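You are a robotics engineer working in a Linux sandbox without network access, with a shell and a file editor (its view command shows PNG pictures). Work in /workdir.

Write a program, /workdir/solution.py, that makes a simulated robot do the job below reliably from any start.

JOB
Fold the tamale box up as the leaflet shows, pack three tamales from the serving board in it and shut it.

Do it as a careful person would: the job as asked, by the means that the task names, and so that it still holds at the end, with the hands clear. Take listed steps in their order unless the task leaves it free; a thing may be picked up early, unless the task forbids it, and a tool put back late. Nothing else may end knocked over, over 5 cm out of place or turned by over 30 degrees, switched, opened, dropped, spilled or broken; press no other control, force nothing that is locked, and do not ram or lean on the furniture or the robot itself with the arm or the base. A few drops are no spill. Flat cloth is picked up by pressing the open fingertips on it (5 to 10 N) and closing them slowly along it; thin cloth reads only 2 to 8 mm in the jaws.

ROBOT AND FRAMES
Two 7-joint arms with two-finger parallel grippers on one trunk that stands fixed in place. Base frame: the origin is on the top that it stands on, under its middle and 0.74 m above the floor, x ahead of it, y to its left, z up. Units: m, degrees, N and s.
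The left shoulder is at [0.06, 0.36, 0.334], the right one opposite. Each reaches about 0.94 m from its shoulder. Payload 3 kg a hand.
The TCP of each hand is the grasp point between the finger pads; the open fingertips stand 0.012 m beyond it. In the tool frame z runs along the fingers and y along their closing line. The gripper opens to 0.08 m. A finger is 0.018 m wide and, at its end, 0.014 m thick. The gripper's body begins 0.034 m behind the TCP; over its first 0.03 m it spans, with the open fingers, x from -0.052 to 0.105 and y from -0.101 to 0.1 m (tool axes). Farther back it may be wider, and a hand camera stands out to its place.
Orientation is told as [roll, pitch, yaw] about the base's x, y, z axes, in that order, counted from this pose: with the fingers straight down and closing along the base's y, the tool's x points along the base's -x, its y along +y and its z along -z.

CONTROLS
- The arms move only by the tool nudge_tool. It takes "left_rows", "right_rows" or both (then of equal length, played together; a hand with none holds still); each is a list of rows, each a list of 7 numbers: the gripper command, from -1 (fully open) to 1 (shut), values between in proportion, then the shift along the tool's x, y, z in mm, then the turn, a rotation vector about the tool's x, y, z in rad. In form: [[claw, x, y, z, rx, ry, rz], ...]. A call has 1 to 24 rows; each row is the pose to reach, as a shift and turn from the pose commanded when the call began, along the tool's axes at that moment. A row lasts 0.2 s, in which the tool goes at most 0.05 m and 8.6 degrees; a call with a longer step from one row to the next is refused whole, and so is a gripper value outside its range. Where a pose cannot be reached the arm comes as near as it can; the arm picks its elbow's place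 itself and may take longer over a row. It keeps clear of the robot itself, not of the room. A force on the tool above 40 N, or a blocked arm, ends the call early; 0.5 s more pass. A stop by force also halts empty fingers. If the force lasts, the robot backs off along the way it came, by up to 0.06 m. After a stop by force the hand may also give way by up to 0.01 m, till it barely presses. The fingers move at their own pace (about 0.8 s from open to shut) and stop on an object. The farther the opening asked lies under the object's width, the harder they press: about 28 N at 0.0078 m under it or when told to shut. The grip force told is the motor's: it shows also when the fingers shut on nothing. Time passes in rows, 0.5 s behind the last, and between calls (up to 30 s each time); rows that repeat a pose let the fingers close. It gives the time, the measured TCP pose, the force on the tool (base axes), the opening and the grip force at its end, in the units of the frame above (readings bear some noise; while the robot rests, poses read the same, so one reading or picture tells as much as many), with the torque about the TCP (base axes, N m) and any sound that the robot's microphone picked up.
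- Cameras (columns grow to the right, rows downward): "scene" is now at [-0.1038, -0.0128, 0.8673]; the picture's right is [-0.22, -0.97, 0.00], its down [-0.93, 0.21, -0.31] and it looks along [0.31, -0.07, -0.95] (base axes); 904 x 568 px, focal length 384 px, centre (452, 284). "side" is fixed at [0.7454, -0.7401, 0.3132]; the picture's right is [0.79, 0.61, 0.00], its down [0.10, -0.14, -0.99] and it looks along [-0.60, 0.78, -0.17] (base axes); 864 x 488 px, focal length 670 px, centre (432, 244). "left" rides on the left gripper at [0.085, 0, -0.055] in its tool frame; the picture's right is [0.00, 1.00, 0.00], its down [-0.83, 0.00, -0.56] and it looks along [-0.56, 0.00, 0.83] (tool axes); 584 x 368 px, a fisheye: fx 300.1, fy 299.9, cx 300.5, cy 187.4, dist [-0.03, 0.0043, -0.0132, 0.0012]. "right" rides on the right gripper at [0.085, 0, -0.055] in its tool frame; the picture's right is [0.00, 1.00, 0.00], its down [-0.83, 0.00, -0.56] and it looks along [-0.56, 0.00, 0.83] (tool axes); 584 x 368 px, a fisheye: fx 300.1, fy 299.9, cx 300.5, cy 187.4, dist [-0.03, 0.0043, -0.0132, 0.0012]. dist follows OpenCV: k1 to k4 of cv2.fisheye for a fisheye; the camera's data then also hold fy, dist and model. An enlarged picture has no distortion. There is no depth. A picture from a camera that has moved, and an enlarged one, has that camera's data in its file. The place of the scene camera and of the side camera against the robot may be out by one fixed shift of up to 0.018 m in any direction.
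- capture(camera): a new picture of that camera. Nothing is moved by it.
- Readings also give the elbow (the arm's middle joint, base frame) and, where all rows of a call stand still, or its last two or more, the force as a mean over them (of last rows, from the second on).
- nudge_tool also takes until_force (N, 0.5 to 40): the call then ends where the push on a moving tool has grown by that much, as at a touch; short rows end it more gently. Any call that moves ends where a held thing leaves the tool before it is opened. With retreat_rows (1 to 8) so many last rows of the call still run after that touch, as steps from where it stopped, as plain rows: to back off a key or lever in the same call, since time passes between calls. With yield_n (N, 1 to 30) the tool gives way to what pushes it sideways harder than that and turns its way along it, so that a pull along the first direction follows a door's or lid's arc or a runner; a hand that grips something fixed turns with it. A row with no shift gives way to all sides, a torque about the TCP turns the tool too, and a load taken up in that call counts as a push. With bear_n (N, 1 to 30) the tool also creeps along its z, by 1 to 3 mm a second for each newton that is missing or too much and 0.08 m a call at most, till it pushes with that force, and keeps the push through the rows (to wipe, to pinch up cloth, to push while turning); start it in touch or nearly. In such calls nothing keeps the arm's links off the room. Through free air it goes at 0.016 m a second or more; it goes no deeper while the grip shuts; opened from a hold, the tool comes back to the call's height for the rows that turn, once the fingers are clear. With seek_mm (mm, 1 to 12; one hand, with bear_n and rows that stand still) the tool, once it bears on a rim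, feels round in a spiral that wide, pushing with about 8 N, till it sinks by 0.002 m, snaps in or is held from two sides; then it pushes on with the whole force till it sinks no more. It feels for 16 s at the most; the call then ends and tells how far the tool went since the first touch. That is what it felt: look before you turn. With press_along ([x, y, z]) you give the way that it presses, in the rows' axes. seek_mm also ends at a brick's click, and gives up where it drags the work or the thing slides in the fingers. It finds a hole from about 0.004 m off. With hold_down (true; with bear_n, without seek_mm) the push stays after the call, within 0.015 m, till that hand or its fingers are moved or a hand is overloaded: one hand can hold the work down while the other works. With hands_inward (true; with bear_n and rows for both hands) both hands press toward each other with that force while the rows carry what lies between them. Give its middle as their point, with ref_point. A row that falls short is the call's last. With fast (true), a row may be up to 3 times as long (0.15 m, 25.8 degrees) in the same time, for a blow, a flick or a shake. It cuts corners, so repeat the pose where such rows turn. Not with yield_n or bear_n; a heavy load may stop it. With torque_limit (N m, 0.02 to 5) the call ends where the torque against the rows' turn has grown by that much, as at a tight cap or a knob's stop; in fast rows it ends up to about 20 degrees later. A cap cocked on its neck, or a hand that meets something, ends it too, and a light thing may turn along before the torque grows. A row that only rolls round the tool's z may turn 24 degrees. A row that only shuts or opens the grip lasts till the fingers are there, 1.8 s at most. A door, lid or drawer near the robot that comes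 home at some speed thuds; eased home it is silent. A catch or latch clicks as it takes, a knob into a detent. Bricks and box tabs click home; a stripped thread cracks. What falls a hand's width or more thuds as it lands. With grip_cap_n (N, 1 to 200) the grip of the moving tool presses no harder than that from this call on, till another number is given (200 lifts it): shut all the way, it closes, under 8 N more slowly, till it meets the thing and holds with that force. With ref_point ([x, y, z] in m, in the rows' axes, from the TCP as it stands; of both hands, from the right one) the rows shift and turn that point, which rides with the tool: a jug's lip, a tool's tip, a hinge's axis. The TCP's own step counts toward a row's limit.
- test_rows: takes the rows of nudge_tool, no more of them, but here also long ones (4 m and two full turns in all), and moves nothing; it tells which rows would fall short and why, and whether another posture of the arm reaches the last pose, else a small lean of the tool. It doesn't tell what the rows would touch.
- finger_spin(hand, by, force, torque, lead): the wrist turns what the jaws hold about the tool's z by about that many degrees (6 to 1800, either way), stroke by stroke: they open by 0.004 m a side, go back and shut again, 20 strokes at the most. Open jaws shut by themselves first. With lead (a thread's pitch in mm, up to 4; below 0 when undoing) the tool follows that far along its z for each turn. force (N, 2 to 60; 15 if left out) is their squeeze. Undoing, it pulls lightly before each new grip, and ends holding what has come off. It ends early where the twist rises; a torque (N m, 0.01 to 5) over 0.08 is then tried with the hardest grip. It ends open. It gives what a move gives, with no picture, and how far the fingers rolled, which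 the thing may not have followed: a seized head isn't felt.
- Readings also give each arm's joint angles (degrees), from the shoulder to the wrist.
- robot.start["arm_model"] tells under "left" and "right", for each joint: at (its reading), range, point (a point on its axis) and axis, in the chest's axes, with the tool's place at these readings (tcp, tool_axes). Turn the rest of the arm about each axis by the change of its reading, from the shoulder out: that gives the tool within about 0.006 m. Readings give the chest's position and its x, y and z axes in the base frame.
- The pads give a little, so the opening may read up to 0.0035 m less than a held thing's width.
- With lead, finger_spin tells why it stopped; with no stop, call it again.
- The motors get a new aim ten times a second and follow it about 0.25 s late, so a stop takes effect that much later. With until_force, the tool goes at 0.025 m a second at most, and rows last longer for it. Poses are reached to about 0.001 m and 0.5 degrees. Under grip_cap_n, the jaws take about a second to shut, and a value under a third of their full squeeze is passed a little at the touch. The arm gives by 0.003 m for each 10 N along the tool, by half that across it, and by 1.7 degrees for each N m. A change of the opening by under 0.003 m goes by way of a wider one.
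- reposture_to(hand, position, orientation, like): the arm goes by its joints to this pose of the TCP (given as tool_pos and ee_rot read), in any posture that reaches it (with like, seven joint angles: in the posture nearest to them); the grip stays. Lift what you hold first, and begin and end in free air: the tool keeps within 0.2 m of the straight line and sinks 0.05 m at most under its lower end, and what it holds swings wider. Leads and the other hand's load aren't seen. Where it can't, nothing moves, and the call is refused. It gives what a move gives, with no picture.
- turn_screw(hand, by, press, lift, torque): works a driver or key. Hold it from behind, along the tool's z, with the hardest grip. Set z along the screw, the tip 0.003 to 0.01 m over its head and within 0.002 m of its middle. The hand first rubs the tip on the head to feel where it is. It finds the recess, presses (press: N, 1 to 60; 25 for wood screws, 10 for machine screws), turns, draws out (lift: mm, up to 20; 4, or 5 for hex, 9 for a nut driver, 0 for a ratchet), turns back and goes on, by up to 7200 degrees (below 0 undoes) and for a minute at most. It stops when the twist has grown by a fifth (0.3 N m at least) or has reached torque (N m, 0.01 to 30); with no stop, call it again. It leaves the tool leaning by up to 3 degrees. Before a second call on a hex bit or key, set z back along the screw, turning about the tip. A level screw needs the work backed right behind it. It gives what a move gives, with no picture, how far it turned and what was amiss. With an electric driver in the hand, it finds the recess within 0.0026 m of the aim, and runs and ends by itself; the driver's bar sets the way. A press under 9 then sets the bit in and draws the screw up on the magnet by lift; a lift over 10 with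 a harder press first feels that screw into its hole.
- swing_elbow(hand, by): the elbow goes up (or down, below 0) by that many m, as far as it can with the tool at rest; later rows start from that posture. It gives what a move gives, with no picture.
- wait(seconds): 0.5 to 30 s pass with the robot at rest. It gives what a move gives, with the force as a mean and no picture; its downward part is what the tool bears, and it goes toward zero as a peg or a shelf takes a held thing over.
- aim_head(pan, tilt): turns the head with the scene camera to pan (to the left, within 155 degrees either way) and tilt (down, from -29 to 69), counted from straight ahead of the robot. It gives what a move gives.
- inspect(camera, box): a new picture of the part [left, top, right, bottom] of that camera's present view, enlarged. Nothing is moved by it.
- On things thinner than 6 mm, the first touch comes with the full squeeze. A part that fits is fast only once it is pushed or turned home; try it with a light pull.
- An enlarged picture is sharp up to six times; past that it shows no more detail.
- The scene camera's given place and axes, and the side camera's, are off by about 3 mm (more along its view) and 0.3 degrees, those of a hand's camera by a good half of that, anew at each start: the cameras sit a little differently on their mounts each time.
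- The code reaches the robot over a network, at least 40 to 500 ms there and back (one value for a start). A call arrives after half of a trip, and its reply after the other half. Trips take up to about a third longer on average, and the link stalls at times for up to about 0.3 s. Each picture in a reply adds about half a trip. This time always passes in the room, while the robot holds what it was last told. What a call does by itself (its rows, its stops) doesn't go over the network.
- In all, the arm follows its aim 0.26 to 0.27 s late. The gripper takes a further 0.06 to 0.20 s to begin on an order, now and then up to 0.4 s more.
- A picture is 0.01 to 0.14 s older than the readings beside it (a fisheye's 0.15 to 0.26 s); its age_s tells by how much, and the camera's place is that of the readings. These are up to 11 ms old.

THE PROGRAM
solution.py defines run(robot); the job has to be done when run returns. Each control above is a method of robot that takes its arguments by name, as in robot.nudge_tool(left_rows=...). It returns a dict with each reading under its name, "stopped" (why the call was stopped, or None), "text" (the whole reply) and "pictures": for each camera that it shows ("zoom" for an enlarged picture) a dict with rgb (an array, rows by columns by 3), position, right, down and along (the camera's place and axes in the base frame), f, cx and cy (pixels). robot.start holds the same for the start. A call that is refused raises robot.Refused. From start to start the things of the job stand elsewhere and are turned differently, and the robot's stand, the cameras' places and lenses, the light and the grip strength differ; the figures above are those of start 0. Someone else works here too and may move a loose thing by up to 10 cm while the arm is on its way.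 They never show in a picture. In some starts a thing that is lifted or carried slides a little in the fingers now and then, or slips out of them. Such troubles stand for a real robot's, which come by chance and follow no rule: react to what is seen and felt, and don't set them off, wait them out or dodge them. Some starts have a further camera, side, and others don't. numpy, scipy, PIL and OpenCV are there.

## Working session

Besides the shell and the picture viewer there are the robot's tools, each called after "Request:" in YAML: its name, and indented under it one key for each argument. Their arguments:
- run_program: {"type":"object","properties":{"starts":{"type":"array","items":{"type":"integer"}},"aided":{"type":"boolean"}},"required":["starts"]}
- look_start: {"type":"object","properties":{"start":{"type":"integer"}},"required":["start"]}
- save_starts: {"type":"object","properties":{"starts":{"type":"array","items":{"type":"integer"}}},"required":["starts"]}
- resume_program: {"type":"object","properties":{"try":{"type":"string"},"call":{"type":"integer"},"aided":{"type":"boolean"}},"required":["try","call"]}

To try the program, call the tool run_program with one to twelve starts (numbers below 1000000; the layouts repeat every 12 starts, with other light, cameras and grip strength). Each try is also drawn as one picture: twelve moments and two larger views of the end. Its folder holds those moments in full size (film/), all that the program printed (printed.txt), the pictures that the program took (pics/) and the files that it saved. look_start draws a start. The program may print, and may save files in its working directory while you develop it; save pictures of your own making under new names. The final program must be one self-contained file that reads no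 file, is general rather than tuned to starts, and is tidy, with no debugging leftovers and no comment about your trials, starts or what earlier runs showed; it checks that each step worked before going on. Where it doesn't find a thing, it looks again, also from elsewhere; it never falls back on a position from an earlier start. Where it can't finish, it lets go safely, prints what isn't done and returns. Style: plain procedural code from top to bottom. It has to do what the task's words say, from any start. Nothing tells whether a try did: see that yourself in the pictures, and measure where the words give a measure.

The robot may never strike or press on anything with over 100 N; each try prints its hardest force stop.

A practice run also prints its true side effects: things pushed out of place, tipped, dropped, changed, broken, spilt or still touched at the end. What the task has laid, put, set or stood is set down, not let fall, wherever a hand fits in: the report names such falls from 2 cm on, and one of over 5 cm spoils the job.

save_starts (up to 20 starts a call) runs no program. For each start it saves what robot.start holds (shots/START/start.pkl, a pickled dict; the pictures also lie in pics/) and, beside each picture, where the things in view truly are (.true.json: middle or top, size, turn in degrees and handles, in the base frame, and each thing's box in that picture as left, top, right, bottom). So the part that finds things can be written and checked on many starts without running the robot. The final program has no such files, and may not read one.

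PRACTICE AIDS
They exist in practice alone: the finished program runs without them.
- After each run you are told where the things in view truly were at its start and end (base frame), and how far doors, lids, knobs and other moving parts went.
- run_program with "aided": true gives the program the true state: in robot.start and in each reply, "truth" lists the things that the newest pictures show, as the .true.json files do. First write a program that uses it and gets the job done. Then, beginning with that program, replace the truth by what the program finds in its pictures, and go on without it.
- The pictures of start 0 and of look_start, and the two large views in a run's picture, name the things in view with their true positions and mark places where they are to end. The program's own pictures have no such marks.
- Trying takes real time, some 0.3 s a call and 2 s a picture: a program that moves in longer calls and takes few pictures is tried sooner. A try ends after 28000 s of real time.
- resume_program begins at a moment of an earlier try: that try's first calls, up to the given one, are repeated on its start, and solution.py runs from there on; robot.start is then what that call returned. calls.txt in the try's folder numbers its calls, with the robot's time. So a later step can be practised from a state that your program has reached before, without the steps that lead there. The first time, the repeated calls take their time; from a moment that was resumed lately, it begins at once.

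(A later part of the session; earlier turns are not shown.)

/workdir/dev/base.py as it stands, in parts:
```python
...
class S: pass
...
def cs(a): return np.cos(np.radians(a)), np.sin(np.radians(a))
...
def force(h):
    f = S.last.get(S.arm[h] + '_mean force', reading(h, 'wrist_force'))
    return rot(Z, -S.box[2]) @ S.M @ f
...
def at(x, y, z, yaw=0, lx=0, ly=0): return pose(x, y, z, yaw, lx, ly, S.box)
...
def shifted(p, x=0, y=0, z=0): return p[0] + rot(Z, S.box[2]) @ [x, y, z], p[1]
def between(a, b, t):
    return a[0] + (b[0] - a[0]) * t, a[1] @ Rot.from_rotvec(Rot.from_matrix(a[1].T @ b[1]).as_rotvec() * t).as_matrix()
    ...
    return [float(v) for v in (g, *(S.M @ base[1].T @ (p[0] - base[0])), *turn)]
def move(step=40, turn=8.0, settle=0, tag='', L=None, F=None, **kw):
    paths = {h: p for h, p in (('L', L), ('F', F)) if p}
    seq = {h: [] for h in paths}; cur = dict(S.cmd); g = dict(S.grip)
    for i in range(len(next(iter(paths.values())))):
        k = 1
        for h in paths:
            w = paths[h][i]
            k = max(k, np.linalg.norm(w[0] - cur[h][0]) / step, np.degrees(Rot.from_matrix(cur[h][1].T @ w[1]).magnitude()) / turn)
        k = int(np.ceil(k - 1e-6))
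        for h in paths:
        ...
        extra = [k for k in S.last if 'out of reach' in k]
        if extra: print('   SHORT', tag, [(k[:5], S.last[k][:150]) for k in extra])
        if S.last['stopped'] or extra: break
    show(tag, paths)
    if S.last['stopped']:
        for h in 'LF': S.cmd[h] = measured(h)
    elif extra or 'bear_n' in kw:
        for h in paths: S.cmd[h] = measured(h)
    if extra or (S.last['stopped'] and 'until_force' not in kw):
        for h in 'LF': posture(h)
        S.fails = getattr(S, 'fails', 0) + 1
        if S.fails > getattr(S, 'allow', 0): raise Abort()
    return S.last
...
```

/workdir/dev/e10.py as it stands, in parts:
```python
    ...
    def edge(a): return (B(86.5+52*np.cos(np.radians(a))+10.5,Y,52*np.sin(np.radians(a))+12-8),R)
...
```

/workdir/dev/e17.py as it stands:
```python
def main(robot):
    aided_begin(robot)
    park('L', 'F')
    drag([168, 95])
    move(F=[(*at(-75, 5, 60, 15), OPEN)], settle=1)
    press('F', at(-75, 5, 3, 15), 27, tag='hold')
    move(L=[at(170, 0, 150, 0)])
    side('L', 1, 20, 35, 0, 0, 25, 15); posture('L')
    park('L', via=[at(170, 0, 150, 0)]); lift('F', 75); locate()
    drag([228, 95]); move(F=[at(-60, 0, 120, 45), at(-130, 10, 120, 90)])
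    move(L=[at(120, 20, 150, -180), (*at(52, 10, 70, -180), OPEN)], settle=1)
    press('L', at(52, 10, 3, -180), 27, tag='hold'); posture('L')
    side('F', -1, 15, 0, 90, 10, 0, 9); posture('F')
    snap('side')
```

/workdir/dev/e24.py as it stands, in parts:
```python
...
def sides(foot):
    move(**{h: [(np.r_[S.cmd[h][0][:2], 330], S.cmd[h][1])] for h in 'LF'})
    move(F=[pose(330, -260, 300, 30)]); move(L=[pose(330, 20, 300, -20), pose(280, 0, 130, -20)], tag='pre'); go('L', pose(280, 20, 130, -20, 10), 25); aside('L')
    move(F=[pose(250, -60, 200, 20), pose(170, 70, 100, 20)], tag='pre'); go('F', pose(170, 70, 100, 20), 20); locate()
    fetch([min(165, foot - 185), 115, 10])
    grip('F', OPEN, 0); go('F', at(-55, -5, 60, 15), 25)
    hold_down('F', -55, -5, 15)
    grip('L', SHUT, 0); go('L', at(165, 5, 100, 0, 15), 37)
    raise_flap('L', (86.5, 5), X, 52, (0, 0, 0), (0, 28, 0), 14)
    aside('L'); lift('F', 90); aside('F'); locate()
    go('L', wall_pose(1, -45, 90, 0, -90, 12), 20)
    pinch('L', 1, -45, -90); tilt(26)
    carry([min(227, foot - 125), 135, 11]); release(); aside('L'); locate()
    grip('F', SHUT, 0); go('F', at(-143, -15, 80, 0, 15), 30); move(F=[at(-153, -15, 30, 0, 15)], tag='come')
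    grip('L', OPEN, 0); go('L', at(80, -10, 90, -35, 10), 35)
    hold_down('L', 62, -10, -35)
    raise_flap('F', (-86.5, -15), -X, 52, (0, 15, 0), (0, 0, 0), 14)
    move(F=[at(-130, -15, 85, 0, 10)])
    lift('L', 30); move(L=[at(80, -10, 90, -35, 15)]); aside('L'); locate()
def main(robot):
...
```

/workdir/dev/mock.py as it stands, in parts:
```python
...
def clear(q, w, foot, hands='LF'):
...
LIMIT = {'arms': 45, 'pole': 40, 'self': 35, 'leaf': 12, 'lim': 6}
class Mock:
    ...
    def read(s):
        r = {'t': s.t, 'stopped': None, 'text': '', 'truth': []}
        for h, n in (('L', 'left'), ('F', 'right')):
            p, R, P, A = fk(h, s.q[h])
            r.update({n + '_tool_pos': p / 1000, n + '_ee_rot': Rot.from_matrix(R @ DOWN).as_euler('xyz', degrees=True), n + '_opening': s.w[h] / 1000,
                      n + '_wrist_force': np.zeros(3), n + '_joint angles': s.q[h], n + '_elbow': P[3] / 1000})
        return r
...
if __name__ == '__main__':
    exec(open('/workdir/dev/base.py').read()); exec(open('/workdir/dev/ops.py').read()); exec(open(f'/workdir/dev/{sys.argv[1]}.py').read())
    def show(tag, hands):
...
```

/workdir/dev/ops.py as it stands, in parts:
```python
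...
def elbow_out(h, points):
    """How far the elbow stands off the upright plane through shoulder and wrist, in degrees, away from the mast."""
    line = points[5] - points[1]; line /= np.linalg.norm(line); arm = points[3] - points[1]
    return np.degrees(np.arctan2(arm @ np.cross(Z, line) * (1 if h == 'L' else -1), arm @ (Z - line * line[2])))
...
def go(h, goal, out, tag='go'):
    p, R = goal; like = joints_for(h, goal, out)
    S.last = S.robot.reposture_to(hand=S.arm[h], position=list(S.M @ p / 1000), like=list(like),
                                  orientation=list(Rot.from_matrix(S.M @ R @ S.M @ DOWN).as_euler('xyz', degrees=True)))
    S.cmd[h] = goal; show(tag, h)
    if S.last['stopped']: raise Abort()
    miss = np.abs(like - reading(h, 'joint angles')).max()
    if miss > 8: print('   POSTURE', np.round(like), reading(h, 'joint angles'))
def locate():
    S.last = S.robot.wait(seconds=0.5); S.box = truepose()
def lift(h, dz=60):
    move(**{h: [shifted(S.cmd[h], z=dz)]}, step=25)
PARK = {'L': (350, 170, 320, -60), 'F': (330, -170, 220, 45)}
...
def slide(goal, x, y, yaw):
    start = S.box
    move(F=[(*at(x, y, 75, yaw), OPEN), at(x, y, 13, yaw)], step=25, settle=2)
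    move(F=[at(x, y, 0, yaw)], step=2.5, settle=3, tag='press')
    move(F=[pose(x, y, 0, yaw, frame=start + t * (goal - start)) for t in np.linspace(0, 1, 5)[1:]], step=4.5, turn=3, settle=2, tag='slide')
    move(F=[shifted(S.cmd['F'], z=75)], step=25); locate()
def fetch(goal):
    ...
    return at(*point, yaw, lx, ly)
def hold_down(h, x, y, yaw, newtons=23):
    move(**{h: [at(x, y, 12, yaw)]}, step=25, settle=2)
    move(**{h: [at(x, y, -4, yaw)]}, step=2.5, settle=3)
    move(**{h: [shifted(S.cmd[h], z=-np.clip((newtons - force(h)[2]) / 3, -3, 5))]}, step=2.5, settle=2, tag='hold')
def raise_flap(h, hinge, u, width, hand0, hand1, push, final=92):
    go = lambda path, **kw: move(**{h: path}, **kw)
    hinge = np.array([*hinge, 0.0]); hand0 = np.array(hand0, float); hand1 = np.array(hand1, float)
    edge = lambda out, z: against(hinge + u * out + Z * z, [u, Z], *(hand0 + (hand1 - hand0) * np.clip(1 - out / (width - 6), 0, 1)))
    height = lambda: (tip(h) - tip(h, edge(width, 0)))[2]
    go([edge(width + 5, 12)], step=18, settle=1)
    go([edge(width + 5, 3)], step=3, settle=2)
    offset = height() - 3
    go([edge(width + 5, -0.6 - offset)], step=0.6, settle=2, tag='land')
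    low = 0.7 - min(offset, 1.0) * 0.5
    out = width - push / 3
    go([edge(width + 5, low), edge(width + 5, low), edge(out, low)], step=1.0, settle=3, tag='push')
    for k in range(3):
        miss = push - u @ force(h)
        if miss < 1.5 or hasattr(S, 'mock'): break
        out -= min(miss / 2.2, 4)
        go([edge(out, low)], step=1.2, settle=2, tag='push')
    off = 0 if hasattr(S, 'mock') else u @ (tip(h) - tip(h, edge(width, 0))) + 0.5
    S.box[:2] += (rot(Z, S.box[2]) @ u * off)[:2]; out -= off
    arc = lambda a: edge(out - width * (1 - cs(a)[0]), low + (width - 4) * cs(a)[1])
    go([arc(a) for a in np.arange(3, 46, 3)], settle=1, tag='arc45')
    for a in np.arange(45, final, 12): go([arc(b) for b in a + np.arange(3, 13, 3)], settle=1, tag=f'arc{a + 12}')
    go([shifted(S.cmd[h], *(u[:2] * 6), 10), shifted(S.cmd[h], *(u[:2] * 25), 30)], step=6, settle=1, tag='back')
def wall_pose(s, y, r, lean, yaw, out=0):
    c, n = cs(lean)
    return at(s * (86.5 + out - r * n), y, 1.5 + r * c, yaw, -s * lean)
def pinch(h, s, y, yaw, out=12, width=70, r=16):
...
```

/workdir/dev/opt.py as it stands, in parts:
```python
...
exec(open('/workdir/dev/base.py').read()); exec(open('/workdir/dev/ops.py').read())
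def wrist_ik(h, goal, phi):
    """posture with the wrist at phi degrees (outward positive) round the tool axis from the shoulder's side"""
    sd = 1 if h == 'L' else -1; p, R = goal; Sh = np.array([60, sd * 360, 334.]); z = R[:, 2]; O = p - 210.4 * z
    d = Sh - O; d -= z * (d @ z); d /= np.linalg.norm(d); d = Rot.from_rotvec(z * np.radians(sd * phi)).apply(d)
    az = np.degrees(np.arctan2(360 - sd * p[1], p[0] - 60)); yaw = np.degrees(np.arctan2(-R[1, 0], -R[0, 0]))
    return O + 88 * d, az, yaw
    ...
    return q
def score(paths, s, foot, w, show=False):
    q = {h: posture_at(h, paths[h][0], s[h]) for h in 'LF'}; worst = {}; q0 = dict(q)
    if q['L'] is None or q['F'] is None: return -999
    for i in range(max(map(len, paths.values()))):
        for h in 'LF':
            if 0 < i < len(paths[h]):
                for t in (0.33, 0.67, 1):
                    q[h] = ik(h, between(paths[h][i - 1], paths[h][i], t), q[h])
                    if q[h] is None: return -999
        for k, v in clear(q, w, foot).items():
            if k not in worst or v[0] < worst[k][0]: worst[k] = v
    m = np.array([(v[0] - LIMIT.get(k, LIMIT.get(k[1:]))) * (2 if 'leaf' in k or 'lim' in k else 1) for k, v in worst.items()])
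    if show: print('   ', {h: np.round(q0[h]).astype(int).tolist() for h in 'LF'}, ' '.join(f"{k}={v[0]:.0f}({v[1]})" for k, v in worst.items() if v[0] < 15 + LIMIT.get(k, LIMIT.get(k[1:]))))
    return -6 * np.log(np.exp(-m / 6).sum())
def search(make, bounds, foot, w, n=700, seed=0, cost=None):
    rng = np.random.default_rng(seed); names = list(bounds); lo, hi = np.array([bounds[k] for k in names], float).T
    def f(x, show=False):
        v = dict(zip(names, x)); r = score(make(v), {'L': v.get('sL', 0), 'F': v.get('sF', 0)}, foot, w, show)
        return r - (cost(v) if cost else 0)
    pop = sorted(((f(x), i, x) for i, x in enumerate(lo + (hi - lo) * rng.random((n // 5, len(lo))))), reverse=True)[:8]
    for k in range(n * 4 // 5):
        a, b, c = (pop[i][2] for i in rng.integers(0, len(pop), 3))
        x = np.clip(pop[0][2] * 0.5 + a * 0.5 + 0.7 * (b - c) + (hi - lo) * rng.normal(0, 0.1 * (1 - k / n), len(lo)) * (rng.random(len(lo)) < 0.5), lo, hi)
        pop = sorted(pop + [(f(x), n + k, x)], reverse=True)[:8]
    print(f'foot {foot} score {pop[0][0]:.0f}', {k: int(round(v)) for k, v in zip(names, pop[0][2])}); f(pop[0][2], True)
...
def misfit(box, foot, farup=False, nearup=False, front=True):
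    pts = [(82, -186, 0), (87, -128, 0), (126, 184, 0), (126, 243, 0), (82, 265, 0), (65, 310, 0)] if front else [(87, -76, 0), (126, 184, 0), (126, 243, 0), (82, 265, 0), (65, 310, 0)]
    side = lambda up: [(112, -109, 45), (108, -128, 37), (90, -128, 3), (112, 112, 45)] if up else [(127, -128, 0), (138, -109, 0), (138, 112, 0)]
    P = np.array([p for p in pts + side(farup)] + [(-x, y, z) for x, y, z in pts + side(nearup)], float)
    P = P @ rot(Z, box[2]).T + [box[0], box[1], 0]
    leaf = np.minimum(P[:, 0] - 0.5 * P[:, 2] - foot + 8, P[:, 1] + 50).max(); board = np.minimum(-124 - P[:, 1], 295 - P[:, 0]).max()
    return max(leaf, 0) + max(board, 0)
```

Request:
resume_program:
  try: "039_start7"
  call: 32
  aided: true

```text
start 7: the program ran to its end; ended at 71 s after 8 calls; force stops 0; side effects: none; picture: runs/040_start7/film.png
truly, at the start (base frame, m): tamale box middle [0.139, -0.133, 0.002], turned 174.0 degrees; tamale middle [0.146, 0.195, 0.022], turned -180.0 degrees; tamale box inside top [0.139, -0.135, 0.003], turned 174.0 degrees; tamale middle [0.228, 0.195, 0.022], turned -175.0 degrees; tamale middle [0.064, 0.195, 0.022], turned 175.0 degrees; box leaflet middle [0.466, -0.182, 0.133], turned -87.0 degrees; door lever middle [0.772, 0.612, 0.281], turned to -0.0 degrees (shut 0.0, open 40.0); tamale box left front ear middle [0.261, -0.045, 0.002], turned to -0.0 degrees (shut 90.0, open 0.0); serving board middle [0.146, 0.195, 0.006], turned -90.0 degrees; tamale box left side middle [0.252, -0.144, 0.002], turned to -0.0 degrees (shut 90.0, open 0.0)
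truly, at the end (base frame, m): tamale box middle [0.162, -0.118, 0.002], turned 171.0 degrees; tamale middle [0.146, 0.195, 0.022], turned -180.0 degrees; tamale box inside top [0.162, -0.12, 0.003], turned 171.0 degrees; tamale middle [0.228, 0.195, 0.022], turned -175.0 degrees; tamale middle [0.064, 0.195, 0.022], turned 175.0 degrees; tamale box right side middle [0.051, -0.1, 0.002], turned to 0.1 degrees (shut 90.0, open 0.0); tamale box front wall middle [0.178, -0.019, 0.002], turned to 0.1 degrees (shut 90.0, open 0.0); tamale box right front ear middle [0.067, -0.001, 0.002], turned to 0.0 degrees (shut 90.0, open 0.0); tamale box back wall middle [0.146, -0.218, 0.002], turned to -0.0 degrees (shut 90.0, open 0.0); tamale box right back ear middle [0.035, -0.199, 0.002], turned to 0.1 degrees (shut 90.0, open 0.0); tamale box wall top middle [0.183, 0.011, 0.002], turned to 0.4 degrees (shut 90.0, open 0.0); tamale box left side middle [0.27, -0.136, 0.015], turned to 31.2 degrees (shut 90.0, open 0.0); tamale box inner wall middle [0.188, 0.04, 0.002], turned to -0.0 degrees (shut 90.0, open 0.0); tamale box left front ear middle [0.286, -0.037, 0.015], turned to 0.0 degrees (shut 90.0, open 0.0); tamale box left back ear middle [0.254, -0.234, 0.015], turned to 0.0 degrees (shut 90.0, open 0.0); tamale box lid middle [0.131, -0.312, 0.002], turned to 0.0 degrees (shut 90.0, open 0.0)
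truly, parts that move: door lever turns from 0 (shut) to 40 (open) degrees: -0 at the start, -0 to -0 on the way, -0 at the end; tamale box left front ear turns from 90 (shut) to 0 (open) degrees: -0 at the start, -0 to -0 on the way, 0 at the end; tamale box left side turns from 90 (shut) to 0 (open) degrees: -0 at the start, -0 to 57.9 on the way, 31.2 at the end; tamale box inner wall turns from 90 (shut) to 0 (open) degrees: -0 at the start, -0 to -0 on the way, -0 at the end; tamale box wall top turns from 90 (shut) to 0 (open) degrees: -0 at the start, -0 to 0.5 on the way, 0.4 at the end; tamale box front wall turns from 90 (shut) to 0 (open) degrees: -0 at the start, -0 to 0.1 on the way, 0.1 at the end; tamale box right front ear turns from 90 (shut) to 0 (open) degrees: -0 at the start, -0 to -0 on the way, 0 at the end; tamale box left back ear turns from 90 (shut) to 0 (open) degrees: 0 at the start, 0 to 0 on the way, 0 at the end
now t=65 F=[-54.9 -4.3 3.1] e=[0.0 0.0 0.0] f=[-5.2 -1.0 22.6] q4,5=135,-60  | Fs=31 box=[161.0 119.0 9.0]
up t=66 F=[-54.8 -4.3 3.2] e=[0.1 -0.0 -2.9] f=[-3.9 1.0 14.8] q4,5=135,-60  | Fs=31 box=[161.0 119.0 9.0]
up t=67 F=[-52.5 -5.6 3.3] e=[2.3 -1.3 -5.8] f=[-1.8 -0.5 6.8] q4,5=135,-60  | Fs=31 box=[162.0 119.0 9.0]
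up t=68 F=[-52.4 -6.3 4.2] e=[2.4 -2.0 -7.9] f=[-0.8 0.2 0.3] q4,5=135,-59  | Fs=31 box=[162.0 118.0 9.0]
up t=68 F=[-52.8 -6.5 7.3] e=[2.1 -2.2 -7.8] f=[-0.1 0.5 -0.1] q4,5=135,-59  | Fs=31 box=[162.0 118.0 9.0]
up t=69 F=[-51.8 -6.3 27.6] e=[3.1 -2.0 -7.5] f=[-0.1 -0.9 -0.7] q4,5=137,-55  | Fs=31 box=[162.0 118.0 9.0]
up t=70 F=[-51.3 -5.6 45.7] e=[3.6 -1.3 -9.4] f=[0.0 0.1 -1.6] q4,5=138,-52  | Fs=31 box=[162.0 118.0 9.0]
up t=71 F=[-52.0 -5.7 66.2] e=[2.8 -1.4 -8.9] f=[0.2 1.0 -0.1] q4,5=139,-48  | Fs=31 box=[162.0 118.0 9.0]
```

```bash
cd /workdir; export OMP_NUM_THREADS=1; python3 - <<'E'
s=open('dev/ops.py').read()
s=s.replace("""def lift(h, dz=60):
    move(**{h: [shifted(S.cmd[h], z=dz)]}, step=25)""","""def lift(h, dz=60):
    move(**{h: [shifted(S.cmd[h], z=z) for z in (2.5, 5, 7.5, 10, 14, 20, dz)]}, step=20)""")
s=s.replace("""    arc = lambda a: edge(out - width * (1 - cs(a)[0]), low + (width - 4) * cs(a)[1])
    go([arc(a) for a in np.arange(3, 46, 3)], settle=1, tag='arc45')
    for a in np.arange(45, final, 12): go([arc(b) for b in a + np.arange(3, 13, 3)], settle=1, tag=f'arc{a + 12}')
    go([shifted(S.cmd[h], *(u[:2] * 6), 10), shifted(S.cmd[h], *(u[:2] * 25), 30)], step=6, settle=1, tag='back')
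""","""    arc = lambda a: edge(out - width * (1 - cs(a)[0]), low + (width - 4) * cs(a)[1])
    go([arc(a) for a in np.arange(3, 46, 3)], settle=1, tag='arc45')
    face = lambda a: edge(0.62 * width / np.tan(np.radians(a)), 0.62 * width)
    go([edge(0.35 * width, 0.62 * width), face(75)], step=3, settle=1, tag='face75')
    go([face(final)], step=3, settle=2, tag='face')
    go([edge(0.2 * width, 0.62 * width), edge(0.75 * width, width), edge(0.8 * width, width + 25)], step=8, settle=1, tag='back')
""")
s=s.replace("    move(F=[shifted(S.cmd['F'], z=75)], step=25); locate()","    lift('F', 75); locate()")
open('dev/ops.py','w').write(s)
s=open('dev/e24.py').read()
s=s.replace("(0, 28, 0), 14)","(0, 28, 0), 14, 85)").replace("(0, 0, 0), 14)","(0, 0, 0), 14, 118)").replace("    move(F=[at(-130, -15, 85, 0, 10)])\n","")
open('dev/e24.py','w').write(s)
E
python3 dev/mock.py e24 350 | cut -c1-200; cat dev/base.py dev/ops.py dev/e24.py > solution.py
```

```text
   wander [-18.  23. -51.]
push     t=60 L[305,145,13] q[-24,31,45,156,-86,22,113] !! arms=41(hand/hand) Llim=6(j7)
arc45    t=64 L[291,142,47] q[-39,29,62,161,-60,24,90] !! arms=41(hand/hand)
face75   t=67 L[270,139,46] q[-46,40,65,159,-48,35,77] !! arms=44(hand/l7)
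face     t=68 L[264,138,46] q[-47,43,65,158,-45,37,75] !! arms=44(hand/l7)
back     t=72 L[300,144,89] q[-59,22,85,165,-53,25,87] !! arms=43(hand/l7)
         t=101 L[316,107,27] q[4,22,38,154,-106,34,62] !! Lleaf=9(hand)
   wander [  7.  -3. -73.]
face     t=145 F[151,105,44] q[32,31,40,137,-49,26,103] !! arms=37(hand/hand)
back     t=148 F[95,94,90] q[15,32,61,141,-31,32,90] !! arms=42(hand/hand)
```

Request:
run_program:
  starts: [7]
  aided: true

```text
start 7: the program ran to its end; ended at 45 s after 24 calls; force stops 1, the hardest at 40 N; side effects: tamale box is still touched; picture: runs/041_start7/film.png
truly, at the start (base frame, m): tamale box middle [0.139, -0.133, 0.002], turned 174.0 degrees; tamale middle [0.146, 0.195, 0.022], turned -180.0 degrees; tamale box inside top [0.139, -0.135, 0.003], turned 174.0 degrees; tamale middle [0.228, 0.195, 0.022], turned -175.0 degrees; tamale middle [0.064, 0.195, 0.022], turned 175.0 degrees; box leaflet middle [0.466, -0.182, 0.133], turned -87.0 degrees; door lever middle [0.772, 0.612, 0.281], turned to -0.0 degrees (shut 0.0, open 40.0); tamale box left front ear middle [0.261, -0.045, 0.002], turned to -0.0 degrees (shut 90.0, open 0.0); serving board middle [0.146, 0.195, 0.006], turned -90.0 degrees; tamale box left side middle [0.252, -0.144, 0.002], turned to -0.0 degrees (shut 90.0, open 0.0)
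truly, at the end (base frame, m): tamale box middle [0.163, -0.12, 0.002], turned 171.0 degrees; tamale middle [0.146, 0.195, 0.022], turned -180.0 degrees; tamale box inside top [0.162, -0.121, 0.003], turned 171.0 degrees; tamale middle [0.228, 0.195, 0.022], turned -175.0 degrees; tamale middle [0.064, 0.195, 0.022], turned 175.0 degrees; tamale box left side middle [0.274, -0.137, 0.002], turned to 0.0 degrees (shut 90.0, open 0.0); tamale box right side middle [0.051, -0.102, 0.002], turned to 0.0 degrees (shut 90.0, open 0.0); tamale box left back ear middle [0.259, -0.236, 0.002], turned to 0.0 degrees (shut 90.0, open 0.0); tamale box front wall middle [0.178, -0.02, 0.002], turned to 0.0 degrees (shut 90.0, open 0.0); tamale box left front ear middle [0.29, -0.039, 0.002], turned to 0.0 degrees (shut 90.0, open 0.0); tamale box right front ear middle [0.067, -0.003, 0.002], turned to 0.0 degrees (shut 90.0, open 0.0); tamale box back wall middle [0.147, -0.219, 0.002], turned to 0.0 degrees (shut 90.0, open 0.0); tamale box right back ear middle [0.035, -0.201, 0.002], turned to 0.1 degrees (shut 90.0, open 0.0); tamale box wall top middle [0.183, 0.009, 0.002], turned to 0.4 degrees (shut 90.0, open 0.0); box leaflet middle [0.466, -0.182, 0.133], turned -87.0 degrees; tamale box inner wall middle [0.188, 0.038, 0.002], turned to 0.0 degrees (shut 90.0, open 0.0)
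truly, parts that move: door lever turns from 0 (shut) to 40 (open) degrees: -0 at the start, -0 to -0 on the way, -0 at the end; tamale box left front ear turns from 90 (shut) to 0 (open) degrees: -0 at the start, -0 to -0 on the way, 0 at the end; tamale box left side turns from 90 (shut) to 0 (open) degrees: -0 at the start, -0 to -0 on the way, 0 at the end; tamale box inner wall turns from 90 (shut) to 0 (open) degrees: -0 at the start, -0 to -0 on the way, 0 at the end; tamale box wall top turns from 90 (shut) to 0 (open) degrees: -0 at the start, -0 to 0.4 on the way, 0.4 at the end; tamale box front wall turns from 90 (shut) to 0 (open) degrees: -0 at the start, -0 to -0 on the way, 0 at the end; tamale box right front ear turns from 90 (shut) to 0 (open) degrees: -0 at the start, -0 to -0 on the way, 0 at the end; tamale box left back ear turns from 90 (shut) to 0 (open) degrees: 0 at the start, 0 to 0 on the way, 0 at the end
pre t=6 L=[124.3 -147.7 129.4] e=[-2.1 -0.7 -0.6] f=[-0.4 -0.7 0.1] q4,5=152,0  | box=[139.0 133.0 6.0]
go t=9 L=[129.0 -127.2 130.0] e=[0.6 -0.1 -0.0] f=[-0.9 -0.2 -0.2] q4,5=150,-26  | box=[139.0 133.0 6.0]
aside t=12 L=[200.8 36.6 269.9] e=[-0.0 0.4 -0.1] f=[0.3 0.2 0.8] q4,5=152,-19  | box=[139.0 133.0 6.0]
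pre t=15 F=[24.0 -68.0 100.8] e=[-0.2 -2.1 0.8] f=[-0.0 0.6 0.1] q4,5=147,-20  | box=[139.0 133.0 6.0]
go t=16 F=[24.2 -65.9 99.8] e=[-0.1 -0.0 -0.2] f=[-0.1 0.9 1.3] q4,5=145,-40  | box=[139.0 133.0 6.0]
press t=22 F=[23.5 -65.5 3.0] e=[-0.7 0.4 3.0] f=[-1.2 -3.4 9.4] q4,5=139,-61  | box=[139.0 133.0 6.0]
slide t=25 F=[55.1 -86.3 3.0] e=[-0.5 0.2 3.0] f=[-2.6 2.2 8.9] q4,5=140,-62  | box=[162.0 120.0 9.0]
go t=31 F=[-55.5 -5.1 59.6] e=[-0.5 -0.1 -0.4] f=[-0.9 -0.6 -0.1] q4,5=139,-49  | box=[163.0 120.0 9.0]
hold t=36 F=[-54.8 -4.4 3.1] e=[0.2 0.6 8.3] f=[-0.6 -1.1 22.7] q4,5=135,-60  | box=[163.0 120.0 9.0]
go t=40 L=[165.3 4.8 99.4] e=[0.3 -0.2 -0.6] f=[-0.7 0.0 0.1] q4,5=157,-41  | box=[163.0 120.0 9.0]
land t=45 L=[153.4 4.7 0.3] e=[0.9 -0.3 1.5] f=[0.2 0.7 0.3] q4,5=155,-84 stopped in row 8 (right hand): the force on the tool passed its limit at 40 N (the readings are from after the stop); the commanded pose is now the measured one | box=[163.0 120.0 9.0]
    L q [-21, 29, 42, 155, -84, 19, 110] elbow [276, 385, 580]
    F q [34, 37, 40, 135, -60, 27, 102] elbow [229, -178, 543]
   SNAP box=[163.0 120.0 9.0]
ABORTED
```

```bash
cd /workdir; export OMP_NUM_THREADS=1; python3 - <<'E'
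s=open('dev/ops.py').read()
i=s.index('def hold_down'); j=s.index('def raise_flap')
s=s[:i]+'''def other(h): return 'F' if h == 'L' else 'L'
def rest_on(h, x, y, yaw):
    move(**{h: [at(x, y, 12, yaw)]}, step=25, settle=2)
    move(**{h: [at(x, y, 2, yaw)]}, step=2.5, settle=1)
def bear(h, newtons=23):
    for k in range(3):
        miss = newtons - force(h)[2]
        if abs(miss) < 3 or (k and hasattr(S, 'mock')): break
        move(**{h: [shifted(S.cmd[h], z=-np.clip(miss / 3, -3, 7.5))]}, step=2.5, settle=3, tag='bear')
'''+s[j:]
s=s.replace("step=0.6, settle=2, tag='land')","step=0.6, settle=2, tag='land', gentle=True)\n    bear(other(h))")
open('dev/ops.py','w').write(s)
s=open('dev/base.py').read()
s=s.replace("L=None, F=None, **kw):\n    paths","L=None, F=None, gentle=False, **kw):\n    paths").replace("'until_force' not in kw):","'until_force' not in kw and not gentle):")
open('dev/base.py','w').write(s)
s=open('dev/e24.py').read()
s=s.replace("hold_down(","rest_on(")
open('dev/e24.py','w').write(s)
E
python3 dev/mock.py e24 350 | cut -c1-200 | tail -1; cat dev/base.py dev/ops.py dev/e24.py > solution.py
```

```text
back     t=147 F[95,94,90] q[15,32,61,141,-31,32,90] !! arms=41(hand/hand)
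```

Request:
run_program:
  starts: [7]
  aided: true

```text
start 7: the program ran to its end; ended at 58 s after 29 calls; force stops 2, the hardest at 46 N; side effects: tamale box is still touched; picture: runs/042_start7/film.png
truly, at the start (base frame, m): tamale box middle [0.139, -0.133, 0.002], turned 174.0 degrees; tamale middle [0.146, 0.195, 0.022], turned -180.0 degrees; tamale box inside top [0.139, -0.135, 0.003], turned 174.0 degrees; tamale middle [0.228, 0.195, 0.022], turned -175.0 degrees; tamale middle [0.064, 0.195, 0.022], turned 175.0 degrees; box leaflet middle [0.466, -0.182, 0.133], turned -87.0 degrees; door lever middle [0.772, 0.612, 0.281], turned to -0.0 degrees (shut 0.0, open 40.0); tamale box left front ear middle [0.261, -0.045, 0.002], turned to -0.0 degrees (shut 90.0, open 0.0); serving board middle [0.146, 0.195, 0.006], turned -90.0 degrees; tamale box left side middle [0.252, -0.144, 0.002], turned to -0.0 degrees (shut 90.0, open 0.0)
truly, at the end (base frame, m): tamale box middle [0.161, -0.119, 0.002], turned 171.0 degrees; tamale middle [0.146, 0.195, 0.022], turned -180.0 degrees; tamale box inside top [0.16, -0.121, 0.003], turned 171.0 degrees; tamale middle [0.228, 0.195, 0.022], turned -175.0 degrees; tamale middle [0.064, 0.195, 0.022], turned 175.0 degrees; tamale box left side middle [0.27, -0.137, 0.013], turned to 25.4 degrees (shut 90.0, open 0.0); tamale box right side middle [0.049, -0.102, 0.002], turned to 0.1 degrees (shut 90.0, open 0.0); tamale box left back ear middle [0.254, -0.235, 0.013], turned to 0.0 degrees (shut 90.0, open 0.0); tamale box front wall middle [0.176, -0.02, 0.002], turned to 0.0 degrees (shut 90.0, open 0.0); tamale box left front ear middle [0.285, -0.038, 0.013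], turned to 0.0 degrees (shut 90.0, open 0.0); tamale box right front ear middle [0.065, -0.003, 0.002], turned to 0.0 degrees (shut 90.0, open 0.0); tamale box back wall middle [0.145, -0.219, 0.002], turned to 0.0 degrees (shut 90.0, open 0.0); tamale box right back ear middle [0.033, -0.2, 0.002], turned to 0.1 degrees (shut 90.0, open 0.0); tamale box wall top middle [0.181, 0.01, 0.002], turned to 0.4 degrees (shut 90.0, open 0.0); tamale box inner wall middle [0.186, 0.039, 0.002], turned to -0.0 degrees (shut 90.0, open 0.0); box leaflet middle [0.466, -0.182, 0.133], turned -87.0 degrees
truly, parts that move: door lever turns from 0 (shut) to 40 (open) degrees: -0 at the start, -0 to -0 on the way, -0 at the end; tamale box left front ear turns from 90 (shut) to 0 (open) degrees: -0 at the start, -0 to -0 on the way, 0 at the end; tamale box left side turns from 90 (shut) to 0 (open) degrees: -0 at the start, -0 to 45.4 on the way, 25.4 at the end; tamale box inner wall turns from 90 (shut) to 0 (open) degrees: -0 at the start, -0 to -0 on the way, -0 at the end; tamale box wall top turns from 90 (shut) to 0 (open) degrees: -0 at the start, -0 to 0.5 on the way, 0.4 at the end; tamale box front wall turns from 90 (shut) to 0 (open) degrees: -0 at the start, -0 to -0 on the way, 0 at the end; tamale box right front ear turns from 90 (shut) to 0 (open) degrees: -0 at the start, -0 to -0 on the way, 0 at the end; tamale box left back ear turns from 90 (shut) to 0 (open) degrees: 0 at the start, 0 to 0 on the way, 0 at the end
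pre t=7 L=[124.2 -147.6 128.9] e=[-2.2 -0.6 -1.1] f=[-0.4 -0.7 0.2] q4,5=152,0  | box=[139.0 133.0 6.0]
go t=10 L=[128.6 -126.9 130.0] e=[0.2 0.2 -0.0] f=[0.8 0.3 0.2] q4,5=150,-26  | box=[139.0 133.0 6.0]
aside t=12 L=[201.0 36.1 270.6] e=[0.1 -0.1 0.6] f=[0.2 0.2 0.9] q4,5=151,-19  | box=[139.0 133.0 6.0]
pre t=15 F=[23.8 -68.3 100.8] e=[-0.5 -2.4 0.8] f=[-0.4 -0.6 0.5] q4,5=147,-19  | box=[139.0 133.0 6.0]
go t=17 F=[24.5 -65.6 100.0] e=[0.2 0.3 0.0] f=[-0.1 0.7 1.1] q4,5=145,-39  | box=[139.0 133.0 6.0]
press t=22 F=[23.4 -65.2 3.2] e=[-0.8 0.7 3.2] f=[-0.7 -2.1 9.0] q4,5=139,-61  | box=[139.0 133.0 6.0]
slide t=26 F=[54.5 -86.1 3.3] e=[-1.1 0.5 3.3] f=[-2.7 1.9 8.9] q4,5=140,-62  | box=[164.0 119.0 9.0]
go t=31 F=[-55.4 -4.6 60.4] e=[-0.4 0.4 0.4] f=[0.4 -0.1 -0.4] q4,5=139,-50  | box=[164.0 119.0 9.0]
go t=38 L=[164.8 4.9 99.9] e=[-0.2 -0.1 -0.1] f=[0.2 0.3 -0.2] q4,5=157,-41  | box=[165.0 119.0 9.0]
land t=44 L=[152.7 5.6 0.7] e=[0.2 0.6 1.5] f=[0.3 -0.5 -0.5] q4,5=155,-84 stopped in row 7 (right hand): the force on the tool passed its limit at 40 N (the readings are from after the stop); the commanded pose is now the measured one | box=[164.0 119.0 9.0]
bear t=45 F=[-54.5 -4.3 3.3] e=[0.0 0.0 7.1] f=[-0.8 -5.8 17.6] q4,5=135,-59  | box=[164.0 119.0 9.0]
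bear t=47 F=[-54.4 -4.2 3.3] e=[0.0 0.1 8.9] f=[-1.2 -7.4 24.0] q4,5=135,-59  | box=[164.0 119.0 9.0]
push t=50 L=[148.2 5.9 0.8] e=[5.4 0.9 0.2] f=[10.2 -0.6 -0.0] q4,5=155,-85  | box=[164.0 120.0 9.0]
push t=52 L=[147.3 6.3 1.1] e=[6.2 1.3 0.5] f=[14.1 1.4 -0.6] q4,5=155,-85  | box=[163.0 120.0 9.0]
arc45 t=56 L=[130.5 5.4 37.5] e=[5.6 0.4 1.9] f=[12.8 6.2 8.5] q4,5=161,-54  | Fs=45 box=[162.0 120.0 9.0]
face75 t=58 L=[120.5 5.0 42.0] e=[18.1 -0.0 7.4] f=[0.0 0.1 -0.8] q4,5=159,-45 stopped in row 6 (right hand): the force on the tool passed its limit at 46 N (the readings are from after the stop); the commanded pose is now the measured one | Fs=25 box=[161.0 119.0 9.0]
    L q [-46, 34, 67, 159, -45, 31, 75] elbow [255, 455, 578]
    F q [35, 37, 39, 135, -59, 26, 102] elbow [227, -177, 547]
   SNAP Fs=25 box=[161.0 119.0 9.0]
ABORTED
```

```bash
cd /workdir; export OMP_NUM_THREADS=1; python3 - <<'E'
s=open('dev/ops.py').read()
i=s.index("    go([arc(a) for a in np.arange(3, 46, 3)]"); j=s.index('def wall_pose')
s=s[:i]+'''    go([arc(a) for a in np.arange(3, 58, 3)], settle=1, tag='arc')
    go([edge(width * 0.9, width * 0.85), edge(width + 3, width * 0.55), edge(width + 3, 6)], step=6, settle=1, tag='drop')
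    face = lambda a: edge(0.55 * width / np.tan(np.radians(a)), 0.55 * width)
    go([edge(width * 0.88, 7), edge(width * 0.72, 20), edge(width * 0.5, 27), face(75), face(final)], step=4, settle=2, tag='up')
    go([edge(0.2 * width, 0.62 * width), edge(0.75 * width, width), edge(0.8 * width, width + 25)], step=8, settle=1, tag='back')
'''+s[j:]
open('dev/ops.py','w').write(s)
E
python3 dev/mock.py e24 350 | cut -c1-200 | tail -1; cat dev/base.py dev/ops.py dev/e24.py > solution.py
```

```text
back     t=156 F[95,95,90] q[15,32,61,141,-30,32,90] !! arms=41(hand/hand)
```

Request:
run_program:
  starts: [7]
  aided: true

```text
start 7: the program ran to its end; ended at 148 s after 66 calls; force stops 0; side effects: none; picture: runs/043_start7/film.png
truly, at the start (base frame, m): tamale box middle [0.139, -0.133, 0.002], turned 174.0 degrees; tamale middle [0.146, 0.195, 0.022], turned -180.0 degrees; tamale box inside top [0.139, -0.135, 0.003], turned 174.0 degrees; tamale middle [0.228, 0.195, 0.022], turned -175.0 degrees; tamale middle [0.064, 0.195, 0.022], turned 175.0 degrees; box leaflet middle [0.466, -0.182, 0.133], turned -87.0 degrees; door lever middle [0.772, 0.612, 0.281], turned to -0.0 degrees (shut 0.0, open 40.0); tamale box left front ear middle [0.261, -0.045, 0.002], turned to -0.0 degrees (shut 90.0, open 0.0); serving board middle [0.146, 0.195, 0.006], turned -90.0 degrees; tamale box left side middle [0.252, -0.144, 0.002], turned to -0.0 degrees (shut 90.0, open 0.0)
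truly, at the end (base frame, m): tamale box middle [0.207, -0.132, 0.002], turned 171.0 degrees; tamale middle [0.146, 0.195, 0.022], turned -180.0 degrees; tamale box inside top [0.207, -0.133, 0.003], turned 171.0 degrees; tamale middle [0.228, 0.195, 0.022], turned -175.0 degrees; tamale middle [0.064, 0.195, 0.022], turned 175.0 degrees; tamale box right side middle [0.109, -0.117, 0.025], turned to 60.0 degrees (shut 90.0, open 0.0); tamale box right front ear middle [0.124, -0.018, 0.025], turned to 0.1 degrees (shut 90.0, open 0.0); tamale box right back ear middle [0.094, -0.216, 0.025], turned to 0.2 degrees (shut 90.0, open 0.0); tamale box front wall middle [0.222, -0.032, 0.002], turned to 0.0 degrees (shut 90.0, open 0.0); tamale box back wall middle [0.192, -0.231, 0.002], turned to -0.0 degrees (shut 90.0, open 0.0); tamale box wall top middle [0.227, -0.003, 0.002], turned to 0.3 degrees (shut 90.0, open 0.0); tamale box inner wall middle [0.231, 0.027, 0.002], turned to -0.0 degrees (shut 90.0, open 0.0); box leaflet middle [0.466, -0.182, 0.133], turned -87.0 degrees; tamale box right lid wing middle [0.076, -0.314, 0.002], turned to 0.1 degrees (shut 90.0, open 0.0); tamale box left side middle [0.318, -0.149, 0.009], turned to 17.3 degrees (shut 90.0, open 0.0); tamale box lid middle [0.178, -0.326, 0.002], turned to 0.0 degrees (shut 90.0, open 0.0)
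truly, parts that move: door lever turns from 0 (shut) to 40 (open) degrees: -0 at the start, -0 to -0 on the way, -0 at the end; tamale box left front ear turns from 90 (shut) to 0 (open) degrees: -0 at the start, -0 to -0 on the way, 0 at the end; tamale box left side turns from 90 (shut) to 0 (open) degrees: -0 at the start, -0 to 115.6 on the way, 17.3 at the end; tamale box inner wall turns from 90 (shut) to 0 (open) degrees: -0 at the start, -0 to -0 on the way, -0 at the end; tamale box wall top turns from 90 (shut) to 0 (open) degrees: -0 at the start, -0 to 0.4 on the way, 0.3 at the end; tamale box front wall turns from 90 (shut) to 0 (open) degrees: -0 at the start, -0 to 0.2 on the way, 0 at the end; tamale box right front ear turns from 90 (shut) to 0 (open) degrees: -0 at the start, -0 to 0.1 on the way, 0.1 at the end; tamale box left back ear turns from 90 (shut) to 0 (open) degrees: 0 at the start, 0 to 0 on the way, 0 at the end
0.3 0.5] q4,5=158,-43  | Fs=85 box=[160.0 120.0 9.0]
back t=67 L=[136.7 5.9 78.0] e=[-0.3 0.9 0.8] f=[0.1 0.4 0.5] q4,5=166,-44  | Fs=43 box=[161.0 120.0 9.0]
aside t=69 L=[181.8 42.0 269.8] e=[-0.0 -0.2 -0.2] f=[0.0 0.0 0.3] q4,5=152,-18  | Fs=43 box=[161.0 120.0 9.0]
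aside t=75 F=[67.4 -263.7 170.1] e=[-0.1 -0.0 0.1] f=[-0.9 0.1 0.7] q4,5=164,-32  | Fs=43 box=[162.0 120.0 9.0]
go t=79 L=[98.1 -44.8 91.1] e=[-0.4 0.2 -0.4] f=[0.5 -0.7 0.2] q4,5=163,-51  | Fs=43 box=[162.0 120.0 9.0]
pinch t=85 L=[83.9 -45.8 23.0] e=[-2.6 -0.8 5.5] f=[-5.4 1.8 22.5] q4,5=157,-73  | Fs=76 box=[152.0 117.0 9.0]
lean t=87 L=[79.0 -44.7 17.1] e=[-0.5 0.3 1.2] f=[-1.3 0.3 7.3] q4,5=158,-101  | Fs=116 box=[162.0 120.0 9.0]
carry t=90 L=[78.8 -44.2 17.3] e=[-0.7 0.8 1.4] f=[-0.1 0.1 0.6] q4,5=154,-105  | Fs=115 box=[226.0 135.0 11.0]
release t=93 L=[63.9 -46.2 69.0] e=[0.3 -1.2 0.1] f=[0.2 0.4 -0.4] q4,5=160,-88  | Fs=64 box=[209.0 134.0 9.0]
aside t=97 L=[116.8 33.9 270.4] e=[0.3 0.5 0.4] f=[0.2 -0.2 -0.1] q4,5=151,-20  | Fs=64 box=[209.0 134.0 9.0]
go t=103 F=[-142.9 -14.5 79.9] e=[0.1 0.5 -0.1] f=[1.3 0.9 0.6] q4,5=141,-28  | Fs=64 box=[209.0 134.0 9.0]
come t=104 F=[-152.0 -14.0 28.8] e=[1.0 1.0 -1.2] f=[0.1 0.8 0.8] q4,5=139,-34  | Fs=64 box=[209.0 134.0 9.0]
go t=108 L=[80.0 -10.4 89.9] e=[0.0 -0.4 -0.1] f=[0.3 -0.6 0.0] q4,5=162,-50  | Fs=64 box=[209.0 134.0 9.0]
land t=116 F=[-153.2 -13.7 2.5] e=[0.0 1.3 0.3] f=[-0.6 1.3 5.3] q4,5=138,-37  | Fs=4 box=[207.0 132.0 8.0]
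bear t=118 L=[63.3 -10.1 3.2] e=[1.3 -0.1 7.3] f=[-0.7 3.3 30.3] q4,5=158,-85  | box=[207.0 132.0 8.0]
bear t=119 L=[63.3 -10.1 3.3] e=[1.3 -0.1 5.0] f=[2.0 2.6 19.4] q4,5=158,-85  | box=[207.0 132.0 8.0]
bear t=121 L=[63.3 -10.1 3.2] e=[1.3 -0.1 6.1] f=[2.2 6.3 23.2] q4,5=158,-85  | box=[207.0 132.0 8.0]
push t=124 F=[-149.2 -16.1 2.6] e=[-5.7 -1.1 -0.2] f=[-14.6 -1.1 2.9] q4,5=138,-37  | box=[209.0 132.0 9.0]
arc t=129 F=[-120.1 -15.5 43.3] e=[-2.1 -0.5 1.0] f=[-5.3 -0.2 3.5] q4,5=140,-37  | Ns=62 box=[210.0 132.0 8.0]
drop t=132 F=[-149.9 -14.5 7.2] e=[1.3 0.5 -0.3] f=[-1.0 -0.6 -0.4] q4,5=138,-37  | Ns=29 box=[209.0 132.0 8.0]
up t=137 F=[-81.7 -14.9 27.7] e=[-1.4 0.1 -0.9] f=[-4.8 -0.2 0.6] q4,5=138,-45  | Ns=119 box=[209.0 131.0 9.0]
back t=141 F=[-137.0 -15.4 78.2] e=[0.8 -0.4 -0.2] f=[-0.1 0.1 -0.5] q4,5=142,-26  | Ns=60 box=[209.0 131.0 9.0]
aside t=146 L=[134.4 35.4 269.9] e=[-0.4 -0.2 -0.1] f=[0.0 0.3 0.3] q4,5=151,-19  | Fs=17 Ns=60 box=[207.0 132.0 9.0]
   SNAP Fs=17 Ns=60 box=[207.0 132.0 9.0]
```

```bash
cd /workdir; export OMP_NUM_THREADS=1; python3 - <<'E'
s=open('dev/opt.py').read()
i=s.index('def wrist_ik'); j=s.index('def score')
s=s[:i]+'''S.model = AM
def posture_at(h, goal, out):
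    side = 1 if h == 'L' else -1; p, R = goal
    azimuth = np.degrees(np.arctan2(360 - side * p[1], p[0] - 60))
    yaw = (side * np.degrees(np.arctan2(-R[1, 0], -R[0, 0])) + 250) % 360 - 250
    q = ik(h, goal, [azimuth - 2 * out, 15 + abs(out) / 2, 2 * out, 150, -out, 30, azimuth + yaw + out], 60)
    for k in range(8):
        if q is None: return None
        e = elbow_out(h, fk(h, q)[2]) - out
        if abs(e) < 1: return q
        v = np.linalg.svd(jac(h, q)[2])[2][-1]; d = elbow_out(h, fk(h, q + v)[2]) - out - e
        q = ik(h, goal, q + v * np.clip(-e / (d or 1e-9), -30, 30))
    return None
'''+s[j:]
i=s.index('def score'); j=s.index('def search')
s=s[:i]+'''def score(sets, foot, w, show=False):
    """sets: list of {hand: (psi, [poses])}"""
    total = []
    for paths in sets:
        q = {h: posture_at(h, paths[h][1][0], paths[h][0]) for h in 'LF'}; worst = {}; q0 = dict(q)
        if q['L'] is None or q['F'] is None: return -999
        for i in range(max(len(p[1]) for p in paths.values())):
            for h in 'LF':
                P = paths[h][1]
                if 0 < i < len(P):
                    for t in (0.5, 1):
                        q[h] = ik(h, between(P[i - 1], P[i], t), q[h])
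                        if q[h] is None: return -999
            for k, v in clear(q, w, foot).items():
                if k not in worst or v[0] < worst[k][0]: worst[k] = v
        total += [(v[0] - LIMIT.get(k, LIMIT.get(k[1:]))) * (2 if 'leaf' in k or 'lim' in k else 1) for k, v in worst.items()]
        if show: print('   ', {h: np.round(q0[h]).astype(int).tolist() for h in 'LF'}, ' '.join(f"{k}={v[0]:.0f}({v[1]})" for k, v in worst.items() if v[0] < 8 + LIMIT.get(k, LIMIT.get(k[1:]))))
    return -6 * np.log(np.exp(-np.array(total) / 6).sum())
'''+s[j:]
s=s.replace("score(make(v), {'L': v.get('sL', 0), 'F': v.get('sF', 0)}, foot, w, show)","score(make(v), foot, w, show)")
s+='''
def earpath(s, e, h0, h1, deep=True):
    h0 = np.array(h0, float); h1 = np.array(h1, float)
    pts = [(128, 108, 80, 0), (128, 108, 28, 0), (72, 112, 28, 0.4), (52, 72, 28, 0.7)] + [(88, 36, 28, 1), (70, 45, 85, 1)] * deep
    return [at(s * x, e * y, z, *(h0 + (h1 - h0) * t)) for x, y, z, t in pts]
'''
open('dev/opt.py','w').write(s)
E
cat > /tmp/o1.py <<'E'
import sys; sys.path.insert(0,'/workdir/dev')
exec(open('/workdir/dev/opt.py').read())
foot=float(sys.argv[1]); lo,hi=map(float,sys.argv[2:4])
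def make(v):
    S.box=np.array([v['cx'],v['cy'],v['yaw']])
    L=(v['sL'],[at(v['hx'],v['hy'],3,v['hyaw'])])
    return [{'L':L,'F':(v['sF'],earpath(-1,-1,(v['a0'],v['lx0'],v['ly']),(v['a1'],v['lx1'],v['ly'])))},
            {'L':L,'F':(v['sB'],earpath(-1,1,(v['b0'],v['bx0'],v['by']),(v['b1'],v['bx1'],v['by'])))}]
B=dict(cx=(foot-150,foot-105),cy=(90,170),yaw=(0,25),sL=(15,50),hx=(20,58),hy=(-40,40),hyaw=(lo,hi),sF=(10,45),a0=(-10,45),lx0=(0,20),ly=(-15,15),a1=(-10,45),lx1=(-15,10),sB=(10,45),b0=(-20,45),bx0=(-5,20),by=(-20,10),b1=(-20,45),bx1=(-15,10))
search(make,B,foot,{'L':40,'F':0},n=600,cost=lambda v:2*misfit([v['cx'],v['cy'],v['yaw']],foot,True,True))
E
(timeout 500 python3 /tmp/o1.py 350 -40 15 & timeout 500 python3 /tmp/o1.py 350 -200 -130; wait)
```

```text
foot 350.0 score -18 {'cx': 222, 'cy': 90, 'yaw': 15, 'sL': 35, 'hx': 58, 'hy': 40, 'hyaw': -179, 'sF': 23, 'a0': 11, 'lx0': 15, 'ly': -13, 'a1': -10, 'lx1': 5, 'sB': 12, 'b0': -2, 'bx0': 9, 'by': 0, 'b1': 21, 'bx1': -8}
    {'L': [-36, 39, 57, 159, -95, 32, -54], 'F': [-30, 22, 88, 171, -12, 10, 45]} arms=40(l7/hand) Lleaf=15(hand) Flim=3(j4)
    {'L': [-36, 39, 57, 159, -95, 32, -54], 'F': [57, 24, 29, 131, -5, 31, 75]} arms=30(wrist/l7) Lleaf=15(hand) Fpole=37(wrist/)
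foot 350.0 score -38 {'cx': 204, 'cy': 93, 'yaw': 21, 'sL': 23, 'hx': 58, 'hy': 15, 'hyaw': -36, 'sF': 32, 'a0': -5, 'lx0': 15, 'ly': -14, 'a1': -4, 'lx1': -8, 'sB': 39, 'b0': 33, 'bx0': -4, 'by': 10, 'b1': 19, 'bx1': -15}
    {'L': [-18, 30, 47, 159, -91, 21, 100], 'F': [-32, 32, 79, 169, -45, 17, 78]} arms=14(hand/hand) Fpole=30(hand/) Fself=32(strip/l2) Flim=5(j4)
    {'L': [-18, 30, 47, 159, -91, 21, 100], 'F': [31, 45, 63, 125, -58, 59, 79]} arms=10(l2/l7) Fpole=23(hand/)
```

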